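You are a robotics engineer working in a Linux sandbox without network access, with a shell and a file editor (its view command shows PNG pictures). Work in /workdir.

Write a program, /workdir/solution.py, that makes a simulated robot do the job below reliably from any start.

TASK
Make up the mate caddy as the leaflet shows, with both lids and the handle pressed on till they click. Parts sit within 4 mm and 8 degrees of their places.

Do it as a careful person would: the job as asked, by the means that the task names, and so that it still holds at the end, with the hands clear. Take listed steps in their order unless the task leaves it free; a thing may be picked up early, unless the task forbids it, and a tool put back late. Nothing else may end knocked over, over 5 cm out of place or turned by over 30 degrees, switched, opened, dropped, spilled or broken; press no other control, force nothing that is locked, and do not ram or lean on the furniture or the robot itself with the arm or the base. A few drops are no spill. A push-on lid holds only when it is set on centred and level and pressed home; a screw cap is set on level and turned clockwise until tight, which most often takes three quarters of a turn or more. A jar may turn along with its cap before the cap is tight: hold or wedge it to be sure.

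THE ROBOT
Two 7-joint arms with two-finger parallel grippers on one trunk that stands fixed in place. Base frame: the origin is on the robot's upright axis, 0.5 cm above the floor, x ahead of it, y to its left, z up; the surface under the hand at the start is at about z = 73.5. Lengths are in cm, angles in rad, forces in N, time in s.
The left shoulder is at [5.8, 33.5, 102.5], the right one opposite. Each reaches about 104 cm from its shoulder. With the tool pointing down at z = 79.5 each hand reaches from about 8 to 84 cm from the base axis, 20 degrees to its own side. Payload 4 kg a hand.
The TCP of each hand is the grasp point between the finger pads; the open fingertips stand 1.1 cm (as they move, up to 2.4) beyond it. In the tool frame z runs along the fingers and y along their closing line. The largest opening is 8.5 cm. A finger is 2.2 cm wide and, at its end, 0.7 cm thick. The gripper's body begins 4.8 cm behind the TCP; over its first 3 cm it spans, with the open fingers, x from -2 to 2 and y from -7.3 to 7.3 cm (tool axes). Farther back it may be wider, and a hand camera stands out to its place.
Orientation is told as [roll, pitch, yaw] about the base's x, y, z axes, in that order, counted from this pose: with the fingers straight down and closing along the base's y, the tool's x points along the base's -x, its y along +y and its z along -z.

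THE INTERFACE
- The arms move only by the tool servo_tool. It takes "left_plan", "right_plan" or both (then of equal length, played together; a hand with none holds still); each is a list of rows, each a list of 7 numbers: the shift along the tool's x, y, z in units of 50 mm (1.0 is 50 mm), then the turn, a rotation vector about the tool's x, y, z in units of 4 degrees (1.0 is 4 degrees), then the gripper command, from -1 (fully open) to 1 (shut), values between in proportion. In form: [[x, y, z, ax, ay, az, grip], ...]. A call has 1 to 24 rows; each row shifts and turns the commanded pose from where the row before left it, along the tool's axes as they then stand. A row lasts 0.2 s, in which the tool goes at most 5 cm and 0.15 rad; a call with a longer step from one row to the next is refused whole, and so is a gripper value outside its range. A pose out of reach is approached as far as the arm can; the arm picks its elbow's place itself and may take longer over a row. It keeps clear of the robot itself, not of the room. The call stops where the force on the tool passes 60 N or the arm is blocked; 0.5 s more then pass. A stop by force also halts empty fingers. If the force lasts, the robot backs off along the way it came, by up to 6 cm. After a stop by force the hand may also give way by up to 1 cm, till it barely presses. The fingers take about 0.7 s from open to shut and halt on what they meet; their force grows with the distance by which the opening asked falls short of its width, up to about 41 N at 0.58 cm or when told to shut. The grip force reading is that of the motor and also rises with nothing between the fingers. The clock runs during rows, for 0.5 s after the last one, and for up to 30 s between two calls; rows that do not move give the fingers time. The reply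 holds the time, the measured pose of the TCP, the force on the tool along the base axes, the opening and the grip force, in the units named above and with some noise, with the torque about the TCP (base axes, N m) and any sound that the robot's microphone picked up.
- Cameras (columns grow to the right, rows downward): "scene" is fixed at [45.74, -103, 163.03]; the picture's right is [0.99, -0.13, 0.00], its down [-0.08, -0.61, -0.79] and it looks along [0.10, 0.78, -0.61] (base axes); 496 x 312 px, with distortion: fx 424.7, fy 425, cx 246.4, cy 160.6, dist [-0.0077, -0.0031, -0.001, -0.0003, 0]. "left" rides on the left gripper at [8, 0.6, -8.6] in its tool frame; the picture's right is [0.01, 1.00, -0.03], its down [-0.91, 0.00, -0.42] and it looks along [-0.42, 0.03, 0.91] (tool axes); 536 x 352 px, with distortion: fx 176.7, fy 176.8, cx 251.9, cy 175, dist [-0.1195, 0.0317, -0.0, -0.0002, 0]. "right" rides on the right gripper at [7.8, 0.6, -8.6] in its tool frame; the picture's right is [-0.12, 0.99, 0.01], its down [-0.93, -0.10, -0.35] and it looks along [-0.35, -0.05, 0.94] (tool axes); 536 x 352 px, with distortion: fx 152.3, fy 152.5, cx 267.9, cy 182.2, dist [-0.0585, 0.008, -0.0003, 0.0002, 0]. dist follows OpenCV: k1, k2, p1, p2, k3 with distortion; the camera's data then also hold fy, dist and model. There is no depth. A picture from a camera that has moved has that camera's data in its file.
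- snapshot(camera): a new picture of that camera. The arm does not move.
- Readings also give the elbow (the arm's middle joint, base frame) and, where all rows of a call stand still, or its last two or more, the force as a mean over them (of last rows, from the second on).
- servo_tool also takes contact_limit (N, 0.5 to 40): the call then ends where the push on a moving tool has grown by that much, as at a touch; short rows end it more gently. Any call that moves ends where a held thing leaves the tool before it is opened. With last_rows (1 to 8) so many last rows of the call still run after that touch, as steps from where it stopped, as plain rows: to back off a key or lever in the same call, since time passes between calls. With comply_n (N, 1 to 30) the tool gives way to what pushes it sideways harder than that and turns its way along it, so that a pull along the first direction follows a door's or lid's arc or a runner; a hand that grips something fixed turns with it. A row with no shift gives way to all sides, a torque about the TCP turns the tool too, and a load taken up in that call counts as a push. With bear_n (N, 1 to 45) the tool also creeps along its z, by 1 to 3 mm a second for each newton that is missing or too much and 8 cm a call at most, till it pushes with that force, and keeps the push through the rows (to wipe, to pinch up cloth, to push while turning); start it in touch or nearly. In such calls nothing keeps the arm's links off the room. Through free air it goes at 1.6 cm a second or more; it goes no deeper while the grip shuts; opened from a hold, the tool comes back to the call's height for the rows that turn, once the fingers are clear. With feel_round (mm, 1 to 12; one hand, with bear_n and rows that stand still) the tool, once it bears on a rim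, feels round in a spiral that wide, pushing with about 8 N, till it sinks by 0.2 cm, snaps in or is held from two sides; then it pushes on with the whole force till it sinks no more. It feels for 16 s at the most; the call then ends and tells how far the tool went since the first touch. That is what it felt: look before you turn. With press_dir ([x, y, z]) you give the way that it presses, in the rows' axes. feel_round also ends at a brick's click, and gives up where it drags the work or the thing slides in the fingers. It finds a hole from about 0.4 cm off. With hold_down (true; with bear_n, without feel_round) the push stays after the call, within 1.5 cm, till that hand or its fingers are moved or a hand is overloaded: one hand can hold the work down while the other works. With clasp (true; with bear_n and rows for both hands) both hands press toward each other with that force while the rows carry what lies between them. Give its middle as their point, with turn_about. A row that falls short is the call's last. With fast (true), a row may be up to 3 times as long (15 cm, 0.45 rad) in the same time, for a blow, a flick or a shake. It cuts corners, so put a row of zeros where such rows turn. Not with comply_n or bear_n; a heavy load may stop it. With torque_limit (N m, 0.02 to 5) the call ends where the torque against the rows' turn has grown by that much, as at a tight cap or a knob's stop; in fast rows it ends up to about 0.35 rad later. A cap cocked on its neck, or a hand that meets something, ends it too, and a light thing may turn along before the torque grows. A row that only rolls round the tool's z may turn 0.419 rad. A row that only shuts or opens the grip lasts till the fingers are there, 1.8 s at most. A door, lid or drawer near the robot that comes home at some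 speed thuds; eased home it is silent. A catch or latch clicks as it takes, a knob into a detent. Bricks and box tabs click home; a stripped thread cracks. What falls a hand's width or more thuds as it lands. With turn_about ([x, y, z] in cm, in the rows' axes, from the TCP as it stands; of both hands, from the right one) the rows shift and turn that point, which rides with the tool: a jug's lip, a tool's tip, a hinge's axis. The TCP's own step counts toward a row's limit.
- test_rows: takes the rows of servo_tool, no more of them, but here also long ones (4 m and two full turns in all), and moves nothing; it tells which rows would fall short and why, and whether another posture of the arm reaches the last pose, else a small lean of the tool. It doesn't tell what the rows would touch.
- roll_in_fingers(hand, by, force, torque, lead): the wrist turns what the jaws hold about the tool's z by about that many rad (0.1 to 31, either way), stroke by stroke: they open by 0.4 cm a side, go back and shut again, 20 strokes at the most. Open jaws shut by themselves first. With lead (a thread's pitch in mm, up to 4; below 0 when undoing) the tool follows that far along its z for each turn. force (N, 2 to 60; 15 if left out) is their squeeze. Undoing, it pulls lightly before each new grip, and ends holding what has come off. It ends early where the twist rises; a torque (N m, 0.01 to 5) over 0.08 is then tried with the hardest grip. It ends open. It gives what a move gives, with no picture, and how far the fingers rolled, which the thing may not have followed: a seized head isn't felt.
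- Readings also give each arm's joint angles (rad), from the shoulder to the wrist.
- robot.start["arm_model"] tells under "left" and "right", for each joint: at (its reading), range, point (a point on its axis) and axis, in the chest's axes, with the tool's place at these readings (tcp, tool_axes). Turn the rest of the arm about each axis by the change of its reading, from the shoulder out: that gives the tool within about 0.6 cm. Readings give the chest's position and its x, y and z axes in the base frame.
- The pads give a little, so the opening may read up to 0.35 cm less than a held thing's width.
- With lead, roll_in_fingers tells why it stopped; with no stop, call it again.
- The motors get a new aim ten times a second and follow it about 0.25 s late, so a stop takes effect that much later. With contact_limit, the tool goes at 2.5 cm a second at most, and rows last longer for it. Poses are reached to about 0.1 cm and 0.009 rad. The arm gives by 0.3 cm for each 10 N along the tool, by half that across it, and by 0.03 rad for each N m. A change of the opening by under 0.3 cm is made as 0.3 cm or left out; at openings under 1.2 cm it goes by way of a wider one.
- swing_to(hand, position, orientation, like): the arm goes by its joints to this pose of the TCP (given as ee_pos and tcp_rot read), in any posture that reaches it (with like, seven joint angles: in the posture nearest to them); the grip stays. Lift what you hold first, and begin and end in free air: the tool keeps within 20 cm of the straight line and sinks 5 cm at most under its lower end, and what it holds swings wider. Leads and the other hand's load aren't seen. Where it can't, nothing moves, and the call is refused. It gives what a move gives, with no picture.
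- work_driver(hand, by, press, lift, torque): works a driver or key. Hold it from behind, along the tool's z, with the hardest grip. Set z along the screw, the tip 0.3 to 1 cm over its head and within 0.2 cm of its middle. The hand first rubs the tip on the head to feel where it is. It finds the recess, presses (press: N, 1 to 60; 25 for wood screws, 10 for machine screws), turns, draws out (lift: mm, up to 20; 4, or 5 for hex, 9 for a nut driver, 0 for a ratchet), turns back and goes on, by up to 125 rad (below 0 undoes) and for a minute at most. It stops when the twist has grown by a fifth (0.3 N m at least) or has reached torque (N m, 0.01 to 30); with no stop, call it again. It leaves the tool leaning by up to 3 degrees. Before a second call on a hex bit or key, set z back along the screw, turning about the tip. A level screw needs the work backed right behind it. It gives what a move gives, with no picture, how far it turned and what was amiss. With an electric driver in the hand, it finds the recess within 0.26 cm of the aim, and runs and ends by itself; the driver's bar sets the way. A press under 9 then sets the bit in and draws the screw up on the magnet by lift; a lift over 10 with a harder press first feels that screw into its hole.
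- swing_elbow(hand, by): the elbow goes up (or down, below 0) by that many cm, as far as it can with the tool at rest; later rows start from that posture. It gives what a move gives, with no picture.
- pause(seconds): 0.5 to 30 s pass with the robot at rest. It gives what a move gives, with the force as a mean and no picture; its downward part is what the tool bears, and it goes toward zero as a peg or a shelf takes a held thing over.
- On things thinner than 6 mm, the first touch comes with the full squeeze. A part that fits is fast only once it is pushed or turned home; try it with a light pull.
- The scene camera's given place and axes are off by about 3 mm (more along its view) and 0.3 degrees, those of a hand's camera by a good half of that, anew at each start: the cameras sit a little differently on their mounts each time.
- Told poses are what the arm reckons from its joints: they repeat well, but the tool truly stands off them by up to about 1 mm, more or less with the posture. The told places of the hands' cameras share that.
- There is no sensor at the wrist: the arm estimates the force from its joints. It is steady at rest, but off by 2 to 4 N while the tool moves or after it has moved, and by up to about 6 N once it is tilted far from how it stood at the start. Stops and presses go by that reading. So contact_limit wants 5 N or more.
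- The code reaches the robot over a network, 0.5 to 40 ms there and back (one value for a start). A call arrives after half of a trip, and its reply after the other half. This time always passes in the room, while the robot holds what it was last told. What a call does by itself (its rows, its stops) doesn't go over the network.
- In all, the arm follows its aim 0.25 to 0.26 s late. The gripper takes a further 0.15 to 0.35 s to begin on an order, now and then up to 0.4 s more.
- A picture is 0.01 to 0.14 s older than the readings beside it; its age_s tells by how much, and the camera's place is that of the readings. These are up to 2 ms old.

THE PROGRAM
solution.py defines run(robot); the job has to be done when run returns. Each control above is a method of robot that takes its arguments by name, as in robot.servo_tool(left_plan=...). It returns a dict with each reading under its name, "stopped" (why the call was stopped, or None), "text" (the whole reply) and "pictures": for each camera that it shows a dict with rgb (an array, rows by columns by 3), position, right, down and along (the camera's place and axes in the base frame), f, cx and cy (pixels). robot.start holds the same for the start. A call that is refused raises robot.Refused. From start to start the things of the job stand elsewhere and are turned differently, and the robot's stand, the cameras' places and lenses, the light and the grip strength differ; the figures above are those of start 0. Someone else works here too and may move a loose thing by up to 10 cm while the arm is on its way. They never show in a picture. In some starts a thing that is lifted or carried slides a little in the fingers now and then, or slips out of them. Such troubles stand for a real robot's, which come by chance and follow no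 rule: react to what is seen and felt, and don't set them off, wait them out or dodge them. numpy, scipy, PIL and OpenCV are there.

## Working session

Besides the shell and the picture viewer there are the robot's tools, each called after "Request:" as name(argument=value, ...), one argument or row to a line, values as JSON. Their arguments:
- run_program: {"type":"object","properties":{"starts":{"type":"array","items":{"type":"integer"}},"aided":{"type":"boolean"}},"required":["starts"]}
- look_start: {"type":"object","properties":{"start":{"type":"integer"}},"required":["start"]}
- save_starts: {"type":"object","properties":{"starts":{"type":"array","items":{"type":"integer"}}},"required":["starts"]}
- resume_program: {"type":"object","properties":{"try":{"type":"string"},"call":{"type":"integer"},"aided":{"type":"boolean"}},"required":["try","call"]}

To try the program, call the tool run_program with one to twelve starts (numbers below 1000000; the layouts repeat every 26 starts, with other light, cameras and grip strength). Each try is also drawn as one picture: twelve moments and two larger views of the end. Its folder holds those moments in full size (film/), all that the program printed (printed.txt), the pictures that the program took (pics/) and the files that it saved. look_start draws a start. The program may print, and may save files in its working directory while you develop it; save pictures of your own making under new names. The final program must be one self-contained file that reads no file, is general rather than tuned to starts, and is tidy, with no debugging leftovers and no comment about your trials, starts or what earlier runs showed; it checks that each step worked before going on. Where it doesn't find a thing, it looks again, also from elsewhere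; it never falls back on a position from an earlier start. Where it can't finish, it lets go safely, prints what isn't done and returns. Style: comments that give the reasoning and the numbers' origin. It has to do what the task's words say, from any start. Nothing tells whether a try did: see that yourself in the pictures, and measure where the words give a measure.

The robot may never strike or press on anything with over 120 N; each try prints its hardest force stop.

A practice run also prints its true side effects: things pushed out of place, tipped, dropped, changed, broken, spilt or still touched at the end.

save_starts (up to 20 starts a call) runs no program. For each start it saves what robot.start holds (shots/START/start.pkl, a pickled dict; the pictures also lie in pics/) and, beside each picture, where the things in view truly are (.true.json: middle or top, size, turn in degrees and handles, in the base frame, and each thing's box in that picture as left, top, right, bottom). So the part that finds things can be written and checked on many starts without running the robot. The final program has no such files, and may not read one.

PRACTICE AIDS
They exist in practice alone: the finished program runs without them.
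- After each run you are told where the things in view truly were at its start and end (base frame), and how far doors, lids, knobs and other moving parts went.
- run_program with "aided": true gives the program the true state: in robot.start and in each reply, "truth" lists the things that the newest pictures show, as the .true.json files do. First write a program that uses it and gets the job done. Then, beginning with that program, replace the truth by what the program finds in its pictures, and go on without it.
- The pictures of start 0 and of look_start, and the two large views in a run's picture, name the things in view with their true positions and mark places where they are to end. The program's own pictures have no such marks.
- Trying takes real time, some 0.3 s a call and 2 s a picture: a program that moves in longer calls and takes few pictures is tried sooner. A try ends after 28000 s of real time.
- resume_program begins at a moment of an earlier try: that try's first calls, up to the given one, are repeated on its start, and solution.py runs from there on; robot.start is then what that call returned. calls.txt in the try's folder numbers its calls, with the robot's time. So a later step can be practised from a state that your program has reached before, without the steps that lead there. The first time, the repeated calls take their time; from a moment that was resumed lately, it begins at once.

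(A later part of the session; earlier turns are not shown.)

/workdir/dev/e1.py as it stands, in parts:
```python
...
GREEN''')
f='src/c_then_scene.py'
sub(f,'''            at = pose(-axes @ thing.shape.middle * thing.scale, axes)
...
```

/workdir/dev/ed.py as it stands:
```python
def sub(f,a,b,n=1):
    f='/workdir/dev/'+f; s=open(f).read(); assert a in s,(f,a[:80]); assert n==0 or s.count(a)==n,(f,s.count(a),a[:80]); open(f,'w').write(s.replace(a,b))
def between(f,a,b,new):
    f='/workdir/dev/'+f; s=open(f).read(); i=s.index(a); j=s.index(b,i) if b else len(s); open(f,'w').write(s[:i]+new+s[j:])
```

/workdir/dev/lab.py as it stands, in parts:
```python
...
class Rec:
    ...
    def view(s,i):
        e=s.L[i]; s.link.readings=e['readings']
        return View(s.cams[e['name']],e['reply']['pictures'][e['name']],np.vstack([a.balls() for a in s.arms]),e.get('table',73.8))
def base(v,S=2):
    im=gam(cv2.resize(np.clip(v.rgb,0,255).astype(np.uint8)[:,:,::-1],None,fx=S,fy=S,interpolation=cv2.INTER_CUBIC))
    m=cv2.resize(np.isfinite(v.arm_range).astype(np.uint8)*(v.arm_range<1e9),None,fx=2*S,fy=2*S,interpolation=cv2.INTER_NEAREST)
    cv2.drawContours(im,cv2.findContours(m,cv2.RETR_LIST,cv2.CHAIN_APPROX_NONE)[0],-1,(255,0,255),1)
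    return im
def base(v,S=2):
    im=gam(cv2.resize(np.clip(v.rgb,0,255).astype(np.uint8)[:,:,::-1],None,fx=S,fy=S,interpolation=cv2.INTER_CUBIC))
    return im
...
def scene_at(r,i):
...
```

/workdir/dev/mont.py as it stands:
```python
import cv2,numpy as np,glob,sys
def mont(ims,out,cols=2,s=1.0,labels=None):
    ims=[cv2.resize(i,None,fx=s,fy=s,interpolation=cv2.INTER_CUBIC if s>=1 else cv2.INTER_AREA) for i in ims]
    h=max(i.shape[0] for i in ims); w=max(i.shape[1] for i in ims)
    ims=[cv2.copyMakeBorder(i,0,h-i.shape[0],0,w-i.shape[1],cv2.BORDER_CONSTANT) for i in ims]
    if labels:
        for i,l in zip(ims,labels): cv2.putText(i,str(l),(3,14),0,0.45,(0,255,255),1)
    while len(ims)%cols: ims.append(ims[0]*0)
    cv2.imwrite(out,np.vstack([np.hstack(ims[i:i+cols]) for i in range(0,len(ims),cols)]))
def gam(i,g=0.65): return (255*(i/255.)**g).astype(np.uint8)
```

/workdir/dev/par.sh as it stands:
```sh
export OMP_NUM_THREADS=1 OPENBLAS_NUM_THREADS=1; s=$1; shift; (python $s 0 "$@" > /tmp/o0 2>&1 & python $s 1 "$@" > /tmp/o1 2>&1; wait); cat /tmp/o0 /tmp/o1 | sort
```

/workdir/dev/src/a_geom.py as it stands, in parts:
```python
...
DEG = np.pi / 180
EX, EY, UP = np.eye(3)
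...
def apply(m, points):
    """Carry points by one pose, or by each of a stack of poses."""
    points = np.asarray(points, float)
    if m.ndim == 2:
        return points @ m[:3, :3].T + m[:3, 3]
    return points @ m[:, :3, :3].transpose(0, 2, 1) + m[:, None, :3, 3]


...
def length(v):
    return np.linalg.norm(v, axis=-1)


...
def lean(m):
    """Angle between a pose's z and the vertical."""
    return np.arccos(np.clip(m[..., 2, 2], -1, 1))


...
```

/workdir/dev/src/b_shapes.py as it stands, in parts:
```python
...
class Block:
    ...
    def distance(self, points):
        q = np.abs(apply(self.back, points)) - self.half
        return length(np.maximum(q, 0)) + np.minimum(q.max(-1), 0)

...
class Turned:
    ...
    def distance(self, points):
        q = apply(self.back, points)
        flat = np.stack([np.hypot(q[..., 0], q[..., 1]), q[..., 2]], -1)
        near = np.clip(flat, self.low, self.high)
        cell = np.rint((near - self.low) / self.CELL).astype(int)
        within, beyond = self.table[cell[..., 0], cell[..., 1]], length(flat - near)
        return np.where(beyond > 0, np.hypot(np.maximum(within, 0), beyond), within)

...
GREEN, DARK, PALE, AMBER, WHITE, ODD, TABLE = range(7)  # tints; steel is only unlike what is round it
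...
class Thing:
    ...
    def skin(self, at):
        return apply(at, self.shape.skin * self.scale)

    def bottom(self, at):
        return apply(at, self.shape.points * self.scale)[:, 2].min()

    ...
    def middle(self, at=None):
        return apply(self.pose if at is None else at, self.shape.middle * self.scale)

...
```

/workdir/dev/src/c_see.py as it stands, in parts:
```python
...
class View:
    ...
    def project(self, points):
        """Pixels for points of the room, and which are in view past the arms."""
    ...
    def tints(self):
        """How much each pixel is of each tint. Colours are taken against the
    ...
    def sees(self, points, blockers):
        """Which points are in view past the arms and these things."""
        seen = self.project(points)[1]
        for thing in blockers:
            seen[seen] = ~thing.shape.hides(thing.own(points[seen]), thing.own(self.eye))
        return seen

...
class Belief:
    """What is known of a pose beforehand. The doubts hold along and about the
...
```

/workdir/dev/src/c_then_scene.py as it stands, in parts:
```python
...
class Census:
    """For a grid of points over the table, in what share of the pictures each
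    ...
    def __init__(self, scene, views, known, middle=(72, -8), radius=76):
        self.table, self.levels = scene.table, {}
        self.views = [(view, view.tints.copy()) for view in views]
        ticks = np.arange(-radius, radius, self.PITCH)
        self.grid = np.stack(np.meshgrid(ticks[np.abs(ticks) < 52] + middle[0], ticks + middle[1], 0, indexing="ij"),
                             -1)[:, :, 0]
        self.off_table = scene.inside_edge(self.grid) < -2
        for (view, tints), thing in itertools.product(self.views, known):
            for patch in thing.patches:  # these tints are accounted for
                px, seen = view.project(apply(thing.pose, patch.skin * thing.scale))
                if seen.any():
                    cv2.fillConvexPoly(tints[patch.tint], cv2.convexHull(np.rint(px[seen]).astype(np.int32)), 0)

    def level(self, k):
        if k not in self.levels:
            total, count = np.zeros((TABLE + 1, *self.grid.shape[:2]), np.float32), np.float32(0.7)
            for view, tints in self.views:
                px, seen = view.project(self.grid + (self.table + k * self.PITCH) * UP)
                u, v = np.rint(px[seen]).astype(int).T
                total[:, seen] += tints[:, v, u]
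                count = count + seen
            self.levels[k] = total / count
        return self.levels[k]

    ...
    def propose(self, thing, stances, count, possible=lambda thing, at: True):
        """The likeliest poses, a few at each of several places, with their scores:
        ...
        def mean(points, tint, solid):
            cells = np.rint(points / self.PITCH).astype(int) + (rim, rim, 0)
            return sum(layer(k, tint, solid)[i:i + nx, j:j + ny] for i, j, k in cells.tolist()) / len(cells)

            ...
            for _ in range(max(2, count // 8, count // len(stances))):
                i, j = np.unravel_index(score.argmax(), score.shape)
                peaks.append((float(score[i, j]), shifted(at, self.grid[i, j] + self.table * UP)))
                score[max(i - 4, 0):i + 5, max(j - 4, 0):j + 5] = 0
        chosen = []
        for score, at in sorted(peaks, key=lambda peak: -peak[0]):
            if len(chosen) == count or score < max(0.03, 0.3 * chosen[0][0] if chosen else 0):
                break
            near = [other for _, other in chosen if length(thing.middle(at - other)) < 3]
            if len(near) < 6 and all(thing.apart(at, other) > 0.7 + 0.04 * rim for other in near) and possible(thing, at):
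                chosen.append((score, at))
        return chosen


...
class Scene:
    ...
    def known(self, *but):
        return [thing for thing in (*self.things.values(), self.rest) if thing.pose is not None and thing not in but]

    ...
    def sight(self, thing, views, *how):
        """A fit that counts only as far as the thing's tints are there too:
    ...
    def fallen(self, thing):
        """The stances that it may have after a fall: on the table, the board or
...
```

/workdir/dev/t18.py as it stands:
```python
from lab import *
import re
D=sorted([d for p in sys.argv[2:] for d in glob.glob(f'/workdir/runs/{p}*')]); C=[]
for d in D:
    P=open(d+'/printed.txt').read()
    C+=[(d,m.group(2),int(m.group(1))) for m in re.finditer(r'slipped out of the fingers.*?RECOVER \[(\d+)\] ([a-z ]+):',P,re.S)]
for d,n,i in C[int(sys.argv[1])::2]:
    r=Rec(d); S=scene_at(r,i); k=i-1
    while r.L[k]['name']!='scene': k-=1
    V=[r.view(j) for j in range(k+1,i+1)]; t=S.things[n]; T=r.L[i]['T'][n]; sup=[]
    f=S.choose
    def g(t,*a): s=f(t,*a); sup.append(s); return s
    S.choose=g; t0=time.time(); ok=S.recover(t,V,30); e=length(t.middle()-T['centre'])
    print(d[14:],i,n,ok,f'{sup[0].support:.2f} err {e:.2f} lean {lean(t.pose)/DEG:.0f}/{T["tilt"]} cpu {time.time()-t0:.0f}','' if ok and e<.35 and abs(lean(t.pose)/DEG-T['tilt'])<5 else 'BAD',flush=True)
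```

```bash
cd /workdir/dev; export OMP_NUM_THREADS=1 OPENBLAS_NUM_THREADS=1; python - <<'E'
from lab import *
d,n,i='021_start22','bombilla',181
r=Rec(d); S=scene_at(r,i); V=[r.view(k) for k in range(i-3,i+1)]; t=S.things[n]; T=r.L[i]['T'][n]
C=Census(S,V,S.known(t),t.middle(),30); P=C.propose(t,S.fallen(t),48,S.could_rest)
print([(round(sc,2),apply(at,10.75*UP).round().astype(int).tolist()) for k,(sc,at) in enumerate(P)][::3])
ims=[]
for v in V:
    im=base(v,1); im[v.tints[AMBER]>.4]=(255,0,255); ims.append(cv2.resize(im,(536,352)))
cv2.imwrite('/tmp/a.png',np.vstack([np.hstack(ims[k:k+2]) for k in (0,2)]))
E
```

```text
[(0.45, [60, -43, 79]), (0.43, [60, -44, 78]), (0.42, [60, -42, 79]), (0.41, [60, -43, 79]), (0.38, [60, -43, 80]), (0.37, [71, -39, 76]), (0.35, [60, -43, 79]), (0.35, [73, -40, 75]), (0.34, [79, 17, 75]), (0.33, [72, -38, 76]), (0.31, [60, -48, 84]), (0.31, [71, -39, 76]), (0.31, [59, -44, 77]), (0.3, [60, -45, 76]), (0.3, [59, -46, 76]), (0.29, [59, -45, 76])]
```

View /tmp/a.png

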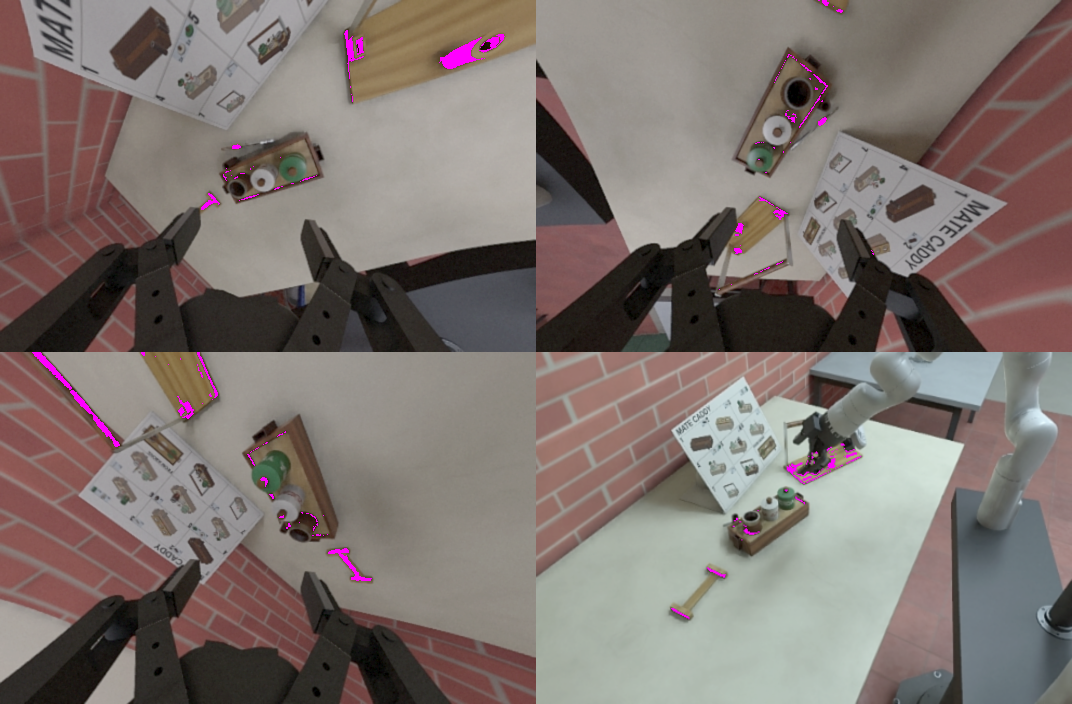

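```bash
cd /workdir/dev; python - <<'E'
from ed import *
sub('src/c_then_scene.py','''            near = [other for _, other in chosen if length(thing.middle(at - other)) < 3]
''','''            near = [other for _, other in chosen if length(apply(at - other, thing.patches[0].solid.mean(0))) < 4]
''')
E
sh par.sh t18.py 019 020 021 022 | grep 'bombilla\|BAD'
```

```text
021_start21 138 bombilla True 0.25 err 0.07 lean 68/70 cpu 6 
021_start22 181 bombilla True 0.26 err 24.76 lean 96/90 cpu 6 BAD
022_start22 165 bombilla True 0.34 err 0.14 lean 1/0 cpu 6 
```

```bash
cd /workdir/dev; export OMP_NUM_THREADS=1 OPENBLAS_NUM_THREADS=1; python - <<'E'
from lab import *
d,n,i='021_start22','bombilla',181
r=Rec(d); S=scene_at(r,i); V=[r.view(k) for k in range(i-3,i+1)]; t=S.things[n]; T=r.L[i]['T'][n]
C=Census(S,V,S.known(t),t.middle(),30); P=C.propose(t,S.fallen(t),48,S.could_rest)
for sc,at in P:
    s=S.sight(t,V,Belief(at,.6,.12),.7)
    if s.support>.1 or length(t.middle(at)-T['centre'])<6: print(round(sc,2),apply(at,10.75*UP).round(),round(s.support,2),s.count,round(length(t.middle(s.pose)-T['centre']),1),round(lean(at)/DEG),round(min(o.distance(t.skin(s.pose)).min() for o in S.known(t,S.rest)),2),round(t.bottom(s.pose)-S.table,2))
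E
```

```text
0.34 [79. 17. 75.] 0.1 477 27.6 96 7.45 -1.44
0.28 [77.  8. 75.] 0.14 526 25.2 96 4.08 -0.34
0.27 [ 66. -34.  75.] 0.26 221 24.8 96 -0.26 0.12
0.26 [79.  9. 75.] 0.14 614 21.4 96 7.91 -1.01
```

```bash
cd /workdir/dev; python - <<'E'
from ed import *
sub('src/c_then_scene.py','''        self.table, self.levels = scene.table, {}
''','''        self.table, self.known, self.levels = scene.table, [thing for thing in known if thing.patches], {}
''')
sub('src/c_then_scene.py','''                px, seen = view.project(self.grid + (self.table + k * self.PITCH) * UP)
''','''                px, seen = view.project(points)
                hidden = seen[::3, ::3] & ~view.sees(points[::3, ::3] + 0.5 * UP, self.known)  # coarsely, for speed
                seen &= ~hidden.repeat(3, 0).repeat(3, 1)[:seen.shape[0], :seen.shape[1]]
''')
sub('src/c_then_scene.py','''            for view, tints in self.views:
''','''            points = self.grid + (self.table + k * self.PITCH) * UP
            for view, tints in self.views:
''')
E
sh par.sh t18.py 019 020 021 022 | grep 'bombilla\|BAD\|handle\|26'
```

```text
021_start15 159 caddy handle True 0.45 err 0.10 lean 110/110 cpu 9 
021_start19 73 sugar tin True 0.26 err 0.16 lean 87/90 cpu 4 
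021_start21 138 bombilla True 0.22 err 6.19 lean 115/70 cpu 7 BAD
021_start22 181 bombilla True 0.34 err 0.22 lean 91/90 cpu 7 
021_start22 57 sugar tin False 0.13 err 13.16 lean 0/90 cpu 3 BAD
021_start26 103 sugar tin lid True 0.49 err 0.15 lean 49/49 cpu 5 
021_start26 49 yerba tin True 0.44 err 0.20 lean 2/0 cpu 3 
022_start22 165 bombilla True 0.38 err 0.10 lean 1/0 cpu 7 
```

```bash
cd /workdir/dev && wc -l src/*.py && cat src/a_geom.py src/b_shapes.py
```

```text
   99 src/a_geom.py
  271 src/b_shapes.py
  270 src/c_see.py
  355 src/c_then_scene.py
  209 src/d_arm.py
  406 src/e_plan.py
  347 src/f_job.py
 1957 total
import copy
import itertools
from contextlib import suppress
from dataclasses import dataclass, field
from functools import cache, cached_property, partial
from typing import Callable

import cv2
import numpy as np
from scipy.sparse import csr_matrix
from scipy.sparse.csgraph import dijkstra
from scipy.spatial import ConvexHull, cKDTree
from scipy.spatial.transform import Rotation

# ----------------------------------------------------------------------------
# Poses. A pose is a 4x4 matrix; lengths are in cm, angles in rad.
# ----------------------------------------------------------------------------

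DEG = np.pi / 180
EX, EY, UP = np.eye(3)


def pose(at=(0, 0, 0), axes=None):
    m = np.eye(4)
    m[:3, 3] = at
    if axes is not None:
        m[:3, :3] = axes
    return m


def turn(vector):
    return Rotation.from_rotvec(vector).as_matrix()


def turn_vector(axes):
    return Rotation.from_matrix(axes).as_rotvec()


def inverse(m):
    return pose(-m[:3, :3].T @ m[:3, 3], m[:3, :3].T)


def apply(m, points):
    """Carry points by one pose, or by each of a stack of poses."""
    points = np.asarray(points, float)
    if m.ndim == 2:
        return points @ m[:3, :3].T + m[:3, 3]
    return points @ m[:, :3, :3].transpose(0, 2, 1) + m[:, None, :3, 3]


def shifted(m, by):
    m = m.copy()
    m[..., :3, 3] += by
    return m


def nudged(m, step):
    """Shift a pose by step[:3] and turn it about its origin by step[3:]."""
    return pose(m[:3, 3] + step[:3], turn(step[3:]) @ m[:3, :3])


def offset(m, ref):
    """The step that nudges ref into m."""
    return np.r_[m[:3, 3] - ref[:3, 3], turn_vector(m[:3, :3] @ ref[:3, :3].T)]


def length(v):
    return np.linalg.norm(v, axis=-1)


def unit(v):
    v = np.asarray(v, float)
    return v / np.maximum(length(v), 1e-9)[..., None]


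def lean(m):
    """Angle between a pose's z and the vertical."""
    return np.arccos(np.clip(m[..., 2, 2], -1, 1))


def tilting(a, b):
    """The least turn that takes direction a to direction b."""
    return turn(unit(np.cross(a, b)) * np.arccos(np.clip(a @ b, -1, 1)))


def spread(a, b, spacing, least=1):
    """Evenly spaced points between a and b, the ends left out."""
    a, b = np.asarray(a, float), np.asarray(b, float)
    n = max(least, int(round(length(b - a) / spacing)))
    return a + (np.arange(n)[:, None] + 0.5) / n * (b - a)


def circle(radius, spacing):
    """Points on a level circle about the origin, and the tangents there."""
    n = max(8, int(round(2 * np.pi * radius / spacing)))
    a = np.arange(n) * 2 * np.pi / n
    return radius * np.c_[np.cos(a), np.sin(a), 0 * a], np.c_[-np.sin(a), np.cos(a), 0 * a]


# ----------------------------------------------------------------------------
# Shapes. One model serves for seeing a thing and for keeping clear of it.
# ----------------------------------------------------------------------------

def edge_table(points, tangents, face_a, face_b, sharp):
    """Rows of: point, tangent, the normals of the two faces that meet there,
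    and whether it is a crease (else it shows only as an outline)."""
    columns = [np.broadcast_to(c, points.shape) for c in (points, tangents, face_a, face_b)]
    return np.c_[(*columns, np.full(len(points), float(sharp)))]


class Block:
    def __init__(self, x, y, z, place=np.eye(4)):
        low, high = np.sort([x, y, z]).T
        self.half = (high - low) / 2
        self.place = place @ pose((high + low) / 2)
        self.back = inverse(self.place)

    def distance(self, points):
        q = np.abs(apply(self.back, points)) - self.half
        return length(np.maximum(q, 0)) + np.minimum(q.max(-1), 0)

    def edges(self, spacing):
        for k, sa, sb in itertools.product(range(3), (1, -1), (1, -1)):
            along, a, b = np.roll(np.eye(3), -k, 0) * [[1], [sa], [sb]]
            points = spread((a + b - along) * self.half, (a + b + along) * self.half, spacing)
            yield edge_table(points, along, a, b, True)


class Turned:
    """A body of revolution about its z. The profile lists (radius, height)
    from the axis at the bottom, round the outside, back to the axis."""

    CELL = 0.02  # cm; pitch of the table of distances to the profile
    FACETS = 48  # an outline is then right to 0.2 % of the radius

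    def __init__(self, profile, place=np.eye(4)):
        self.profile = np.array(profile, float)
        self.place, self.back = place, inverse(place)
        self.low, self.high = self.profile.min(0), self.profile.max(0)
        ticks = [np.arange(a, b + 2 * self.CELL, self.CELL) for a, b in zip(self.low, self.high)]
        grid = np.stack(np.meshgrid(*ticks, indexing="ij"), -1)
        gap, inside = np.full(grid.shape[:2], np.inf), np.zeros(grid.shape[:2], bool)
        for a, b in zip(self.profile, self.profile[1:]):
            share = np.clip((grid - a) @ (b - a) / ((b - a) @ (b - a)), 0, 1)
            gap = np.minimum(gap, length(grid - a - share[..., None] * (b - a)))
            if a[1] != b[1]:
                crossing = a[0] + (grid[..., 1] - a[1]) / (b[1] - a[1]) * (b[0] - a[0])
                inside ^= ((a[1] > grid[..., 1]) != (b[1] > grid[..., 1])) & (grid[..., 0] < crossing)
        self.table = np.where(inside, -gap, gap)

    def distance(self, points):
        q = apply(self.back, points)
        flat = np.stack([np.hypot(q[..., 0], q[..., 1]), q[..., 2]], -1)
        near = np.clip(flat, self.low, self.high)
        cell = np.rint((near - self.low) / self.CELL).astype(int)
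        within, beyond = self.table[cell[..., 0], cell[..., 1]], length(flat - near)
        return np.where(beyond > 0, np.hypot(np.maximum(within, 0), beyond), within)

    def edges(self, spacing):
        steps = unit(np.diff(self.profile, axis=0))

        def normals(step, radial):
            return step[1] * radial - step[0] * UP

        for (r, z), before, after in zip(self.profile[1:-1], steps, steps[1:]):
            points, tangents = circle(r, min(spacing, 0.4))
            yield edge_table(points + z * UP, tangents, normals(before, points / r),
                             normals(after, points / r), before @ after < np.cos(35 * DEG))
        half = turn(UP * np.pi / self.FACETS)
        for radial in circle(1, 2 * np.pi / self.FACETS)[0]:
            for a, b, step in zip(self.profile, self.profile[1:], steps):
                if b[1] - a[1] > spacing / 2:
                    points = spread(a[0] * radial + a[1] * UP, b[0] * radial + b[1] * UP, spacing)
                    yield edge_table(points, step[0] * radial + step[1] * UP,
                                     normals(step, half @ radial), normals(step, half.T @ radial), False)


def rod(radius, low, high, place=np.eye(4)):
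    return Turned([(0, low), (radius, low), (radius, high), (0, high)], place)


class Shape:
    """Solids less hollows, with sample points along all of its edges."""

    def __init__(self, solids, hollows=(), spacing=0.4, marks=()):
        self.solids, self.hollows = solids, hollows
        tables = list(marks)
        for body in (*solids, *hollows):
            rows = np.vstack(list(body.edges(spacing)))
            rows[:, :3] = apply(body.place, rows[:, :3])
            rows[:, 3:12] = (rows[:, 3:12].reshape(-1, 3) @ body.place[:3, :3].T).reshape(-1, 9)
            if body in hollows:  # its rims lie where it breaks out of the first solid
                levels = np.clip(rows[:, 2], 0, 2 * solids[0].half[2])
                kept = (levels == rows[:, 2]) | (rows[:, 5] == 0)
                rows[:, 2] = levels
                rows = rows[kept]
            if isinstance(body, Block) or body in hollows:
                rows = self.true_edges(rows)
            tables.append(rows)
        rows = np.vstack(tables)
        self.points, self.tangents, self.face_a, self.face_b = np.split(rows[:, :12], 4, 1)
        self.sharp = rows[:, 12] > 0
        self.low, self.high = self.points.min(0), self.points.max(0)
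        self.middle = (self.low + self.high) / 2
        self.skin = self.points[np.unique(np.rint(self.points / 1.5), axis=0, return_index=True)[1]]

    def true_edges(self, rows):
        """Where bodies join, many of their right-angled edges are none of the
        whole. A true one has material in one or three of its four quarters."""
        signs = np.array([(1, 1), (1, -1), (-1, 1), (-1, -1)])
        filled = np.array([self.distance(rows[:, :3] + 0.06 * (a * rows[:, 6:9] + b * rows[:, 9:12])) < 0
                           for a, b in signs])
        count = filled.sum(0)
        outward = np.where((count == 1)[:, None], -signs[filled.argmax(0)], signs[filled.argmin(0)])
        rows[:, 6:12] *= np.repeat(outward, 3, 1)
        return rows[count % 2 == 1]

    def distance(self, points):
        d = np.min([body.distance(points) for body in self.solids], 0)
        for body in self.hollows:
            d = np.maximum(d, -body.distance(points))
        return d

    def facing(self, eyes):
        """For each eye: which samples lie on an outline, and which on a crease
        that is turned towards it."""
        a = eyes @ self.face_a.T > (self.points * self.face_a).sum(1)
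        b = eyes @ self.face_b.T > (self.points * self.face_b).sum(1)
        return a != b, a & b & self.sharp

    def hides(self, points, eye):
        """Which lines of sight from the points to the eye pass through it."""
        way = unit(eye - points)
        way[way == 0] = 1e-9
        ends = np.sort([(self.low - points) / way, (self.high - points) / way], 0)
        first = np.maximum(ends[0].max(1), 0.1)
        last = np.minimum(ends[1].min(1), length(eye - points))
        pace = 0.15  # less than the thinnest wall
        ray, k = np.nonzero(np.arange(0, max(np.max(last - first, initial=0), pace), pace)
                            < (last - first)[:, None])
        struck = self.distance(points[ray] + (first[ray] + k * pace)[:, None] * way[ray]) < -0.025
        return np.bincount(ray[struck], minlength=len(points)) > 0


# The parts at scale 1, measured in close pictures; the set as a whole comes
# some percent larger or smaller. Each has its origin in the middle of its
# underside. The box's x points to the end with the tube, the plate's x to the
# large well.
WELLS = [(-7.47, 2.68), (-0.38, 2.68), (7.0, 2.95)]  # x and radius
TUBE = np.array([8.5, -6.25, 0])
FLOOR, LEDGE, WALL = 0.8, 3.6, 5.0  # heights in the box
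TIN_HEIGHT, PLUG = 7.8, 0.7  # a lid's plug goes that far into its tin
BAR_HEIGHT, SOCKET_FLOOR = 16.0, 1.4
BOARD_HEIGHT = 1.2
SPINE_HEIGHT = 0.7  # of the bar that joins the two ribs of the plate's rest

BOX = Shape(
    [Block((-12.4, 12.4), (-5.2, 5.2), (0, WALL)),
     Block((-13.7, 13.7), (-1.33, 1.33), (1.0, WALL)),
     Turned([(0, 0), (1.05, 0), (1.05, 6), (0.75, 6), (0.75, FLOOR), (0, FLOOR)], pose(TUBE))],
    [Block((-11.7, 11.7), (-4.5, 4.5), (LEDGE, 9)),
     *(Block((-10.9, 10.9), (-4.5, 4.5), z) for z in ((FLOOR, 9), (LEDGE - 0.5, LEDGE))),
     *(Block((12.65 * end, 13.45 * end), (-1.1, 1.1), (SOCKET_FLOOR, 9)) for end in (1, -1))],
    spacing=0.5)
PLATE = Shape([Block((-11.53, 11.53), (-4.33, 4.33), (0, 0.6))],
              [rod(r, -2, 3, pose(x * EX)) for x, r in WELLS], spacing=0.5)
TIN = Shape([Turned([(0, 0), (2.4, 0), (2.6, 0.25), (2.6, TIN_HEIGHT), (2.4, TIN_HEIGHT),
                     (2.4, 0.3), (0, 0.3)])])
LID = Shape([Turned([(0, 0), (2.05, 0), (2.28, 0.25), (2.28, PLUG), (2.7, PLUG), (2.7, 1.05), (0.77, 1.25),
                     (0.79, 2.68), (0.69, 2.8), (0, 2.8)])], spacing=0.25)


def collar_mark(radius, height):
    points, tangents = circle(radius, 0.4)
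    return edge_table(points + height * UP, tangents, points / radius, points / radius, True)


GOURD = Shape([Turned([(0, 0), (1.7, 0), (2.62, 1.6), (2.87, 3.4), (2.6, 5.4), (2.34, 6.4), (2.5, 7.8),
                       (2.15, 7.8), (2.0, 6.4), (2.4, 3.4), (2.1, 1.8), (1.3, 0.8), (0, 0.3)])],
              marks=[collar_mark(2.35, 6.4)])
# Its steel mirrors what is round it, so the outline of its amber grip is made to count four times.
BOMBILLA = Shape([Turned([(0, 0), (0.3, 0), (0.58, 0.45), (0.58, 3.2), (0.35, 3.65), (0.35, 9.4), (0.62, 9.85),
                          (0.62, 11.6), (0.52, 11.85), (0.35, 12.0), (0.35, 15.5), (0, 15.5)])], spacing=0.3,
                 marks=[rows for rows in rod(0.62, 9.85, 11.6).edges(0.1) if not rows[0, 12]])
HANDLE = Shape([*(Block((12.8 * end, 13.3 * end), (-0.95, 0.95), (0, 17)) for end in (1, -1)),
                rod(0.9, -12.8, 12.8, pose(BAR_HEIGHT * UP, turn(EY * np.pi / 2)))], spacing=0.6)
BOARD = Shape([Block((-14.5, 14.5), (-6.5, 6.5), (0, BOARD_HEIGHT)),
               *(Block((12.2 * end, 13.9 * end), (1.0, 4.0), (1, 2.9)) for end in (1, -1)),
               Turned([(0, BOARD_HEIGHT), (1.3, BOARD_HEIGHT), (1.3, 5.2), (0.8, 5.2),
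                       (0.8, BOARD_HEIGHT + 0.01), (0, BOARD_HEIGHT + 0.01)], pose(-4.5 * EY))], spacing=0.8)
SHEET = pose(0.5 * UP, turn(-EX * 30 * DEG))  # the leaflet leans back on its stand
LEAFLET = Shape([Block((-20.6, 20.6), (0, 0.3), (0, 29.4), SHEET)], spacing=1.5)

# How they come to lie when they topple. A lid then rests on its knob and its rim.
ON_SIDE = turn(EY * np.pi / 2)
TOPPLED = {TIN: ON_SIDE, GOURD: ON_SIDE, BOMBILLA: ON_SIDE, HANDLE: turn(EX * np.pi / 2), LID: turn(EY * 139 * DEG)}
# And how they may be tilted after a fall, leaning on something.
TUMBLES = {shape: turn(DEG * np.array([EX * a for a in rolls] + [EY * a for a in pitches]))
           for shape, rolls, pitches in ((PLATE, (0, 18, -18, 36, -36, 60, -60), (7, -7, 15, -15)),
                                         (HANDLE, range(0, 106, 15), (8, -8)), (TIN, (), (0, 25, 60, 90, 120)),
                                         (GOURD, (), (0, 25, 60, 90, 120, 180)), (BOMBILLA, (), range(0, 145, 12)),
                                         (LID, (), (0, 20, 50, 80, 110, 139, 180)))}

GREEN, DARK, PALE, AMBER, WHITE, ODD, TABLE = range(7)  # tints; steel is only unlike what is round it


class Patch:
    """A part of a shape that has one tint: points in it, and in the air round it."""

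    def __init__(self, tint, body):
        self.skin = apply(body.place, np.vstack(list(body.edges(1.0)))[:, :3])
        points = np.random.default_rng(0).uniform(self.skin.min(0) - 1.5, self.skin.max(0) + 1.5, (30000, 3))
        gaps = body.distance(points)
        self.tint = tint
        self.solid, self.air = self.scatter(points[gaps < -0.1], 28), self.scatter(points[abs(gaps - 1.3) < 0.2], 60)
        self.outward = unit(np.stack([body.distance(self.air + e) - body.distance(self.air - e)
                                      for e in 0.2 * np.eye(3)], -1))

    @staticmethod
    def scatter(points, count):
        chosen, gaps = [], np.full(len(points), np.inf)
        for _ in range(count):
            chosen.append(points[gaps.argmax()])
            gaps = np.minimum(gaps, length(points - chosen[-1]))
        return np.array(chosen)


class Thing:
    """A thing on the table. Its pose is None while it isn't known."""

    def __init__(self, name, shape, *patches):
        self.name, self.shape, self.patches = name, shape, patches
        self.round = isinstance(shape.solids[0], Turned)
        self.pose, self.scale = None, 1.0
        self.seated = False

    def own(self, points, at=None):
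        """Points of the room in the shape's own axes and units."""
        return apply(inverse(self.pose if at is None else at), points) / self.scale

    def distance(self, points, within=4.0):
        """Distance to its surface; from `within` on, only a lower bound."""
        q = self.own(points)
        d = length(q - np.clip(q, self.shape.low, self.shape.high))
        near = d < within
        d[near] = np.maximum(self.shape.distance(q[near]), np.where(d[near] > 0, d[near], -np.inf))
        return d * self.scale

    def skin(self, at):
        return apply(at, self.shape.skin * self.scale)

    def bottom(self, at):
        return apply(at, self.shape.points * self.scale)[:, 2].min()

    def apart(self, a, b):
        """How far its ends move from pose a to pose b."""
        ends = np.array(list(itertools.product(*zip(self.shape.low, self.shape.high))))
        ends *= self.scale * (UP if self.round else 1)
        return length(apply(a, ends) - apply(b, ends)).max()

    def middle(self, at=None):
        return apply(self.pose if at is None else at, self.shape.middle * self.scale)

    def placed(self, axes, spot):
        """The pose with these axes that has its middle over the spot and its bottom level with it."""
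        at = pose(spot - self.middle(pose(axes=axes)), axes)
        return shifted(at, (spot[2] - self.bottom(at)) * UP)
```

```bash
cd /workdir/dev && cat src/c_see.py
```

```text
# ----------------------------------------------------------------------------
# Seeing. Colours tell roughly where a thing is; its exact pose is the one at
# which the edges of its model fall on edges in the pictures.
# ----------------------------------------------------------------------------

def ramp(x, low, high):
    return np.clip((x - low) / (high - low), 0, 1)


def sample(image, px, how=cv2.INTER_CUBIC):
    px = px.astype(np.float32)
    return cv2.remap(image, px[..., 0], px[..., 1], how, borderMode=cv2.BORDER_REPLICATE)


class Camera:
    def __init__(self, shift, angle):
        self.trim = np.zeros(6)  # by how much it stands off its told pose, in its own axes,
        self.doubt = np.repeat([shift, angle], 3)  # and how large that is likely to be


class View:
    """One picture, its camera's place, and what the arms cover in it."""

    def __init__(self, camera, picture, arm_balls, table):
        self.camera, self.table = camera, table
        self.posture = Camera(0.04, 0.0012)  # the error of the arm's reckoning, its own for each picture
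        self.told = pose(picture["position"], np.c_[picture["right"], picture["down"], picture["along"]])
        self.take_trim()
        self.focal = np.array([picture["f"], picture.get("fy", picture["f"])])
        self.centre = np.array([picture["cx"], picture["cy"]])
        self.lens = np.array(picture.get("dist", np.zeros(5)), float)
        self.rgb = cv2.GaussianBlur(np.asarray(picture["rgb"], np.float32), (0, 0), 0.5)
        self.size = np.array(self.rgb.shape[1::-1])
        light = cv2.GaussianBlur(self.rgb.mean(2), (0, 0), 4)[..., None] + 40
        self.slopes = [cv2.Scharr(self.rgb, -1, dx, 1 - dx, scale=1 / 32) / light for dx in (1, 0)]

        # The lens formula holds only as far out as it keeps rising.
        k1, k2, _, _, k3 = self.lens
        true = np.linspace(0, 4, 400)
        seen = np.maximum.accumulate(true * (1 + k1 * true ** 2 + k2 * true ** 4 + k3 * true ** 6))
        spots = np.stack(np.meshgrid(*(np.arange(0, n, 2) + 0.5 for n in self.size)), -1)
        spots = (spots - self.centre) / self.focal
        spots = unit(spots) * np.interp(length(spots), seen[:seen.argmax()], true[:seen.argmax()])[..., None]
        self.widest = length(spots).max()
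        self.arm_range = self.range_of(arm_balls, unit(np.dstack([spots, np.ones(spots.shape[:2])])))

    def take_trim(self):
        self.pose = self.told @ nudged(np.eye(4), self.camera.trim + self.posture.trim)
        self.back, self.eye = inverse(self.pose), self.pose[:3, 3]

    def range_of(self, balls, rays):
        """Along each ray, how far it is to the nearest ball."""
        nearest = np.full(rays.shape[:2], 1e3, np.float32)
        for centre, radius in zip(apply(self.back, balls[:, :3]), balls[:, 3]):
            if length(centre) > radius + 1.5:  # else it is the camera's own housing
                along, outside = rays @ centre, centre @ centre - radius ** 2
                hit = along > np.sqrt(outside)
                nearest[hit] = np.minimum(nearest[hit], along[hit] - np.sqrt(along[hit] ** 2 - outside))
        return cv2.erode(nearest, np.ones((3, 3), np.uint8))

    def project(self, points):
        """Pixels for points of the room, and which are in view past the arms."""
        local = apply(self.back, points)
        k1, k2, p1, p2, k3 = self.lens
        depth = np.maximum(local[..., 2], 0.5)
        x, y = local[..., 0] / depth, local[..., 1] / depth
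        r = np.minimum(x * x + y * y, 50)
        gain = 1 + r * (k1 + r * (k2 + r * k3)) + 2 * (p1 * y + p2 * x)
        u = (x * gain + p2 * r) * self.focal[0] + self.centre[0]
        v = (y * gain + p1 * r) * self.focal[1] + self.centre[1]
        inside = ((depth > 0.5) & (r < self.widest ** 2)
                  & (u > 2) & (v > 2) & (u < self.size[0] - 3) & (v < self.size[1] - 3))
        arm = self.arm_range[(v * inside / 2).astype(int), (u * inside / 2).astype(int)]
        return np.stack([u, v], -1), inside & (depth * np.sqrt(1 + r) + 0.5 < arm)

    @cached_property
    def tints(self):
        """How much each pixel is of each tint. Colours are taken against the
        table's, which cancels the light and the camera's cast; the bounds lie
        between the clusters that the materials then form (log ratios)."""
        px, seen = self.project(np.mgrid[34:88:2.0, -56:48:2.0, self.table:self.table + 0.5].reshape(3, -1).T)
        ground = np.median(sample(self.rgb, px[None, seen])[0] if seen.any() else self.rgb.reshape(-1, 3), 0)
        r, g, b = np.moveaxis(np.log((self.rgb + 6) / (ground + 6)), 2, 0)
        light, red = (r + g + b) / 3, ramp(r - g, 0.04, 0.12)
        green = ramp(g - r, 0.07, 0.17) * ramp(self.rgb[..., 1], 240, 220)
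        dark = red * ramp(-light - 0.8 * (r - b), 0, 0.3)
        pale = ramp(r - b, 0.08, 0.2) * ramp(r - g, 0, 0.05) * ramp(light, -0.9, -0.55)
        spots = cv2.morphologyEx(g - b, cv2.MORPH_TOPHAT, np.ones((15, 15)))  # wood is yellow too, but wider
        amber = ramp(g - b, 0.25, 0.6) * ramp(r - g, 0, 0.08) * ramp(spots, 0.08, 0.3)
        around = cv2.medianBlur(self.rgb.astype(np.uint8), 61) + 6.0
        odd = ramp(length(np.log((self.rgb + 6) / around)), 0.08, 0.35)
        white = np.maximum(ramp(b - r - 0.2 * light, 0.03, 0.09) * (1 - red), 0.7 * odd * (1 - dark) * (1 - pale))
        white *= 1 - green
        plain = ramp(np.hypot(r - g, g - b), 0.16, 0.08) * ramp(light, -0.6, -0.4)
        return np.array([green, dark, pale, amber, white, odd, plain], np.float32)

    def sees(self, points, blockers):
        """Which points are in view past the arms and these things."""
        seen = self.project(points)[1]
        for thing in blockers:
            seen[seen] = ~thing.shape.hides(thing.own(points[seen]), thing.own(self.eye))
        return seen

    def visible(self, thing, blockers):
        """The numbers of the thing's edge samples that should show."""
        outline, crease = thing.shape.facing(thing.own(self.eye))
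        rows = np.flatnonzero(outline | crease)
        points = apply(thing.pose, thing.shape.points[rows] * thing.scale)
        sight = unit(points - self.eye)
        end_on = np.abs((thing.shape.tangents[rows] @ thing.pose[:3, :3].T * sight).sum(1)) > 0.97
        return rows[self.sees(points, blockers) & ~end_on]


class Matches:
    """A thing's edge samples in one view, and the picture's edges that run the
    same way on a short line across each. `slack` is how far off, in cm, the
    thing is thought to be."""

    TICKS = np.arange(-15, 16)

    def __init__(self, view, thing, rows, slack):
        self.view, self.thing = view, thing
        self.points = apply(thing.pose, thing.shape.points[rows] * thing.scale)
        tangents = thing.shape.tangents[rows] @ thing.pose[:3, :3].T
        self.across = unit(np.cross(self.points - view.eye, tangents))
        px, ahead, aside = view.project(self.points + 0.01 * np.stack([0 * tangents, tangents, self.across]))[0]
        normal = unit(ahead - px)[:, ::-1] * (1, -1)
        zoom = ((aside - px) * normal).sum(1, keepdims=True) / 0.01  # pixels to a cm
        normal, zoom = normal * np.sign(zoom), np.maximum(np.abs(zoom), 0.1)
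        blur = np.clip(slack * zoom, 0.7, 9)
        pace = np.maximum(blur / 6, 0.5)
        dx, dy = (sample(s, px[:, None] + (pace * self.TICKS)[..., None] * normal[:, None]) for s in view.slopes)
        nx, ny = normal.T.astype(np.float32)[..., None, None]
        step, skew = ((a * a) @ np.full(3, 1 / 3, np.float32) for a in (dx * nx + dy * ny, dy * nx - dx * ny))
        contrast = np.sqrt(np.maximum(step - 4 * skew, 0))[:, 1:-1]  # none left at 27 degrees askew
        before, here, after = (np.sqrt(step[:, k:k + contrast.shape[1]]) for k in range(3))
        peak = (here > before) & (here >= after)
        fine = peak * 0.5 * (after - before) / np.maximum(2 * here - before - after, 1e-6)
        self.offsets = (self.TICKS[1:-1] + fine) * pace / zoom
        # The table's mottling stays under 1 % a pixel; white against it gives 4 %.
        self.strength = peak * ramp(contrast, 0.006, 0.02) * contrast / (contrast + 0.02)
        self.blur = blur / zoom
        # Neighbouring samples err alike, so each counts for much less than its own sharpness.
        self.noise = np.hypot(1.2 / zoom[:, 0], 0.12)

    def misses(self, moved):
        """Once the samples have moved across by that much: how far each is from
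        its edge, and the weight of that."""
        gaps = self.offsets - moved[:, None]
        pull = self.strength * np.exp(-0.5 * (gaps / self.blur) ** 2)
        total = pull.sum(1) + 1e-9
        return (pull * gaps).sum(1) / total, total / (total + 0.25) / self.noise ** 2

    def found(self):
        """For each sample, how much better an edge lies on it than beside it."""
        on, *beside = ((self.strength * np.exp(-0.5 * (self.offsets / self.blur - k) ** 2)).max(1)
                       for k in (0, -6, -3, 3, 6))
        return on - np.mean(beside, 0)

    def by_thing(self):
        """How far the samples move across as the thing shifts, turns and grows."""
        arms = self.points - self.thing.pose[:3, 3]
        return np.c_[self.across, np.cross(arms, self.across), (arms * self.across).sum(1) / self.thing.scale]

    def by_camera(self):
        axes = self.view.pose[:3, :3]
        return -np.c_[self.across @ axes, np.cross(self.points - self.view.eye, self.across) @ axes]


def match(thing, views, slack, blockers=()):
    shown = [(view, view.visible(thing, blockers)) for view in views]
    return [Matches(view, thing, rows, slack) for view, rows in shown if len(rows) > 2]


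class Belief:
    """What is known of a pose beforehand. The doubts hold along and about the
    axes of `frame`; by default those of the room, through the thing's origin."""

    def __init__(self, at, shift, angle, frame=None, scale=1e-5):
        self.pose, frame = at, pose(at[:3, 3]) if frame is None else frame
        self.weigh = np.eye(7)
        self.weigh[:6, :6] = np.kron(np.eye(2), frame[:3, :3].T)
        self.weigh[:3, 3:6] = np.cross(frame[:3, 3] - at[:3, 3], frame[:3, :3].T)
        self.weigh /= np.r_[np.broadcast_to(shift, 3), np.broadcast_to(angle, 3), scale][:, None]

    def draws(self, count):
        """Poses scattered as widely as the doubts, in opposite pairs."""
        steps = np.linalg.solve(self.weigh, np.random.default_rng(1).normal(size=(7, count // 2))).T
        return [nudged(self.pose, sign * step[:6]) for step in steps for sign in (1, -1)]


@dataclass(order=True)
class Sighting:
    support: float  # the share of the expected edges that were found, less chance
    pose: np.ndarray = field(compare=False)
    scale: float
    count: int  # how many edge samples were expected

    def beats(self, other):
        """Whether it is the better one by more than chance."""
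        return self.support > other.support + max(0.03, (self.count + 25) ** -0.5)

    def or_better(self, rival):
        return rival if rival.beats(self) else self


FINE = 0.06  # cm; about how true the models are


def fit(thing, views, belief, start=None, slack=0.4, blockers=()):
    """Draw the thing's model onto the edges, with ever less slack."""
    trial = copy.copy(thing)
    trial.pose = belief.pose if start is None else start
    blockers = [trial if other is thing else other for other in blockers]
    slacks = np.geomspace(slack, FINE, 2 + int(np.log(slack / FINE) / 0.45))
    for k, slack in enumerate(slacks):
        if k in (0, len(slacks) - 2):
            shown = [(view, rows) for view in views if len(rows := view.visible(trial, blockers)) > 2]
        if not shown:
            return Sighting(0.0, trial.pose, trial.scale, 0)
        matches = [Matches(view, trial, rows, slack) for view, rows in shown]
        slopes = [m.by_thing() for m in matches]
        off = np.r_[offset(trial.pose, belief.pose), trial.scale - thing.scale]
        step = np.zeros(7)
        for _ in range(4):
            curvature = belief.weigh.T @ belief.weigh
            pull = -curvature @ (off + step)
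            for m, slope in zip(matches, slopes):
                miss, weight = m.misses(slope @ step)
                curvature += slope.T * weight @ slope
                pull += slope.T @ (weight * miss)
            step += np.linalg.solve(curvature, pull)
        trial.pose, trial.scale = nudged(trial.pose, step[:6]), trial.scale + step[6]
    found = np.concatenate([Matches(view, trial, rows, FINE).found() for view, rows in shown])
    return Sighting(found.sum() / (len(found) + 25), trial.pose, trial.scale, len(found))


def calibrate(things, views):
    """Fit the things' poses, their common scale and the cameras' true places
    all together. A camera's error turns with the hand and the things don't, so
    pictures from different sides tell them apart."""
    cameras = list(dict.fromkeys(c for view in views for c in (view.camera, view.posture)))
    columns = {owner: 1 + 6 * k + np.arange(6) for k, owner in enumerate([*things, *cameras])}
    for slack in (0.25, 0.16, 0.1, 0.07, FINE, FINE):
        matches = [m for thing in things for m in match(thing, views, slack, things)]
        stiffness, off = np.ones(1 + 6 * len(columns)), np.zeros(1 + 6 * len(columns))
        for camera in cameras:
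            stiffness[columns[camera]], off[columns[camera]] = camera.doubt ** -2, camera.trim
        for thing in things:
            if lean(thing.pose) < 0.01:  # it stands flat on the table
                stiffness[columns[thing][3:5]] = 1e8
            stiffness[columns[thing][5]] = 100
        step = np.zeros_like(off)
        for _ in range(4):
            curvature, pull = np.diag(stiffness), -stiffness * (off + step)
            for m in matches:
                used = np.r_[columns[m.thing], 0, columns[m.view.camera], columns[m.view.posture]]
                slope = np.c_[m.by_thing(), np.tile(m.by_camera(), 2)]
                miss, weight = m.misses(slope @ step[used])
                curvature[np.ix_(used, used)] += slope.T * weight @ slope
                pull[used] += slope.T @ (weight * miss)
            step += np.linalg.solve(curvature, pull)
        for thing in things:
            thing.pose, thing.scale = nudged(thing.pose, step[columns[thing]]), thing.scale + step[0]
        for camera in cameras:
            camera.trim += step[columns[camera]]
        for view in views:
            view.take_trim()
```

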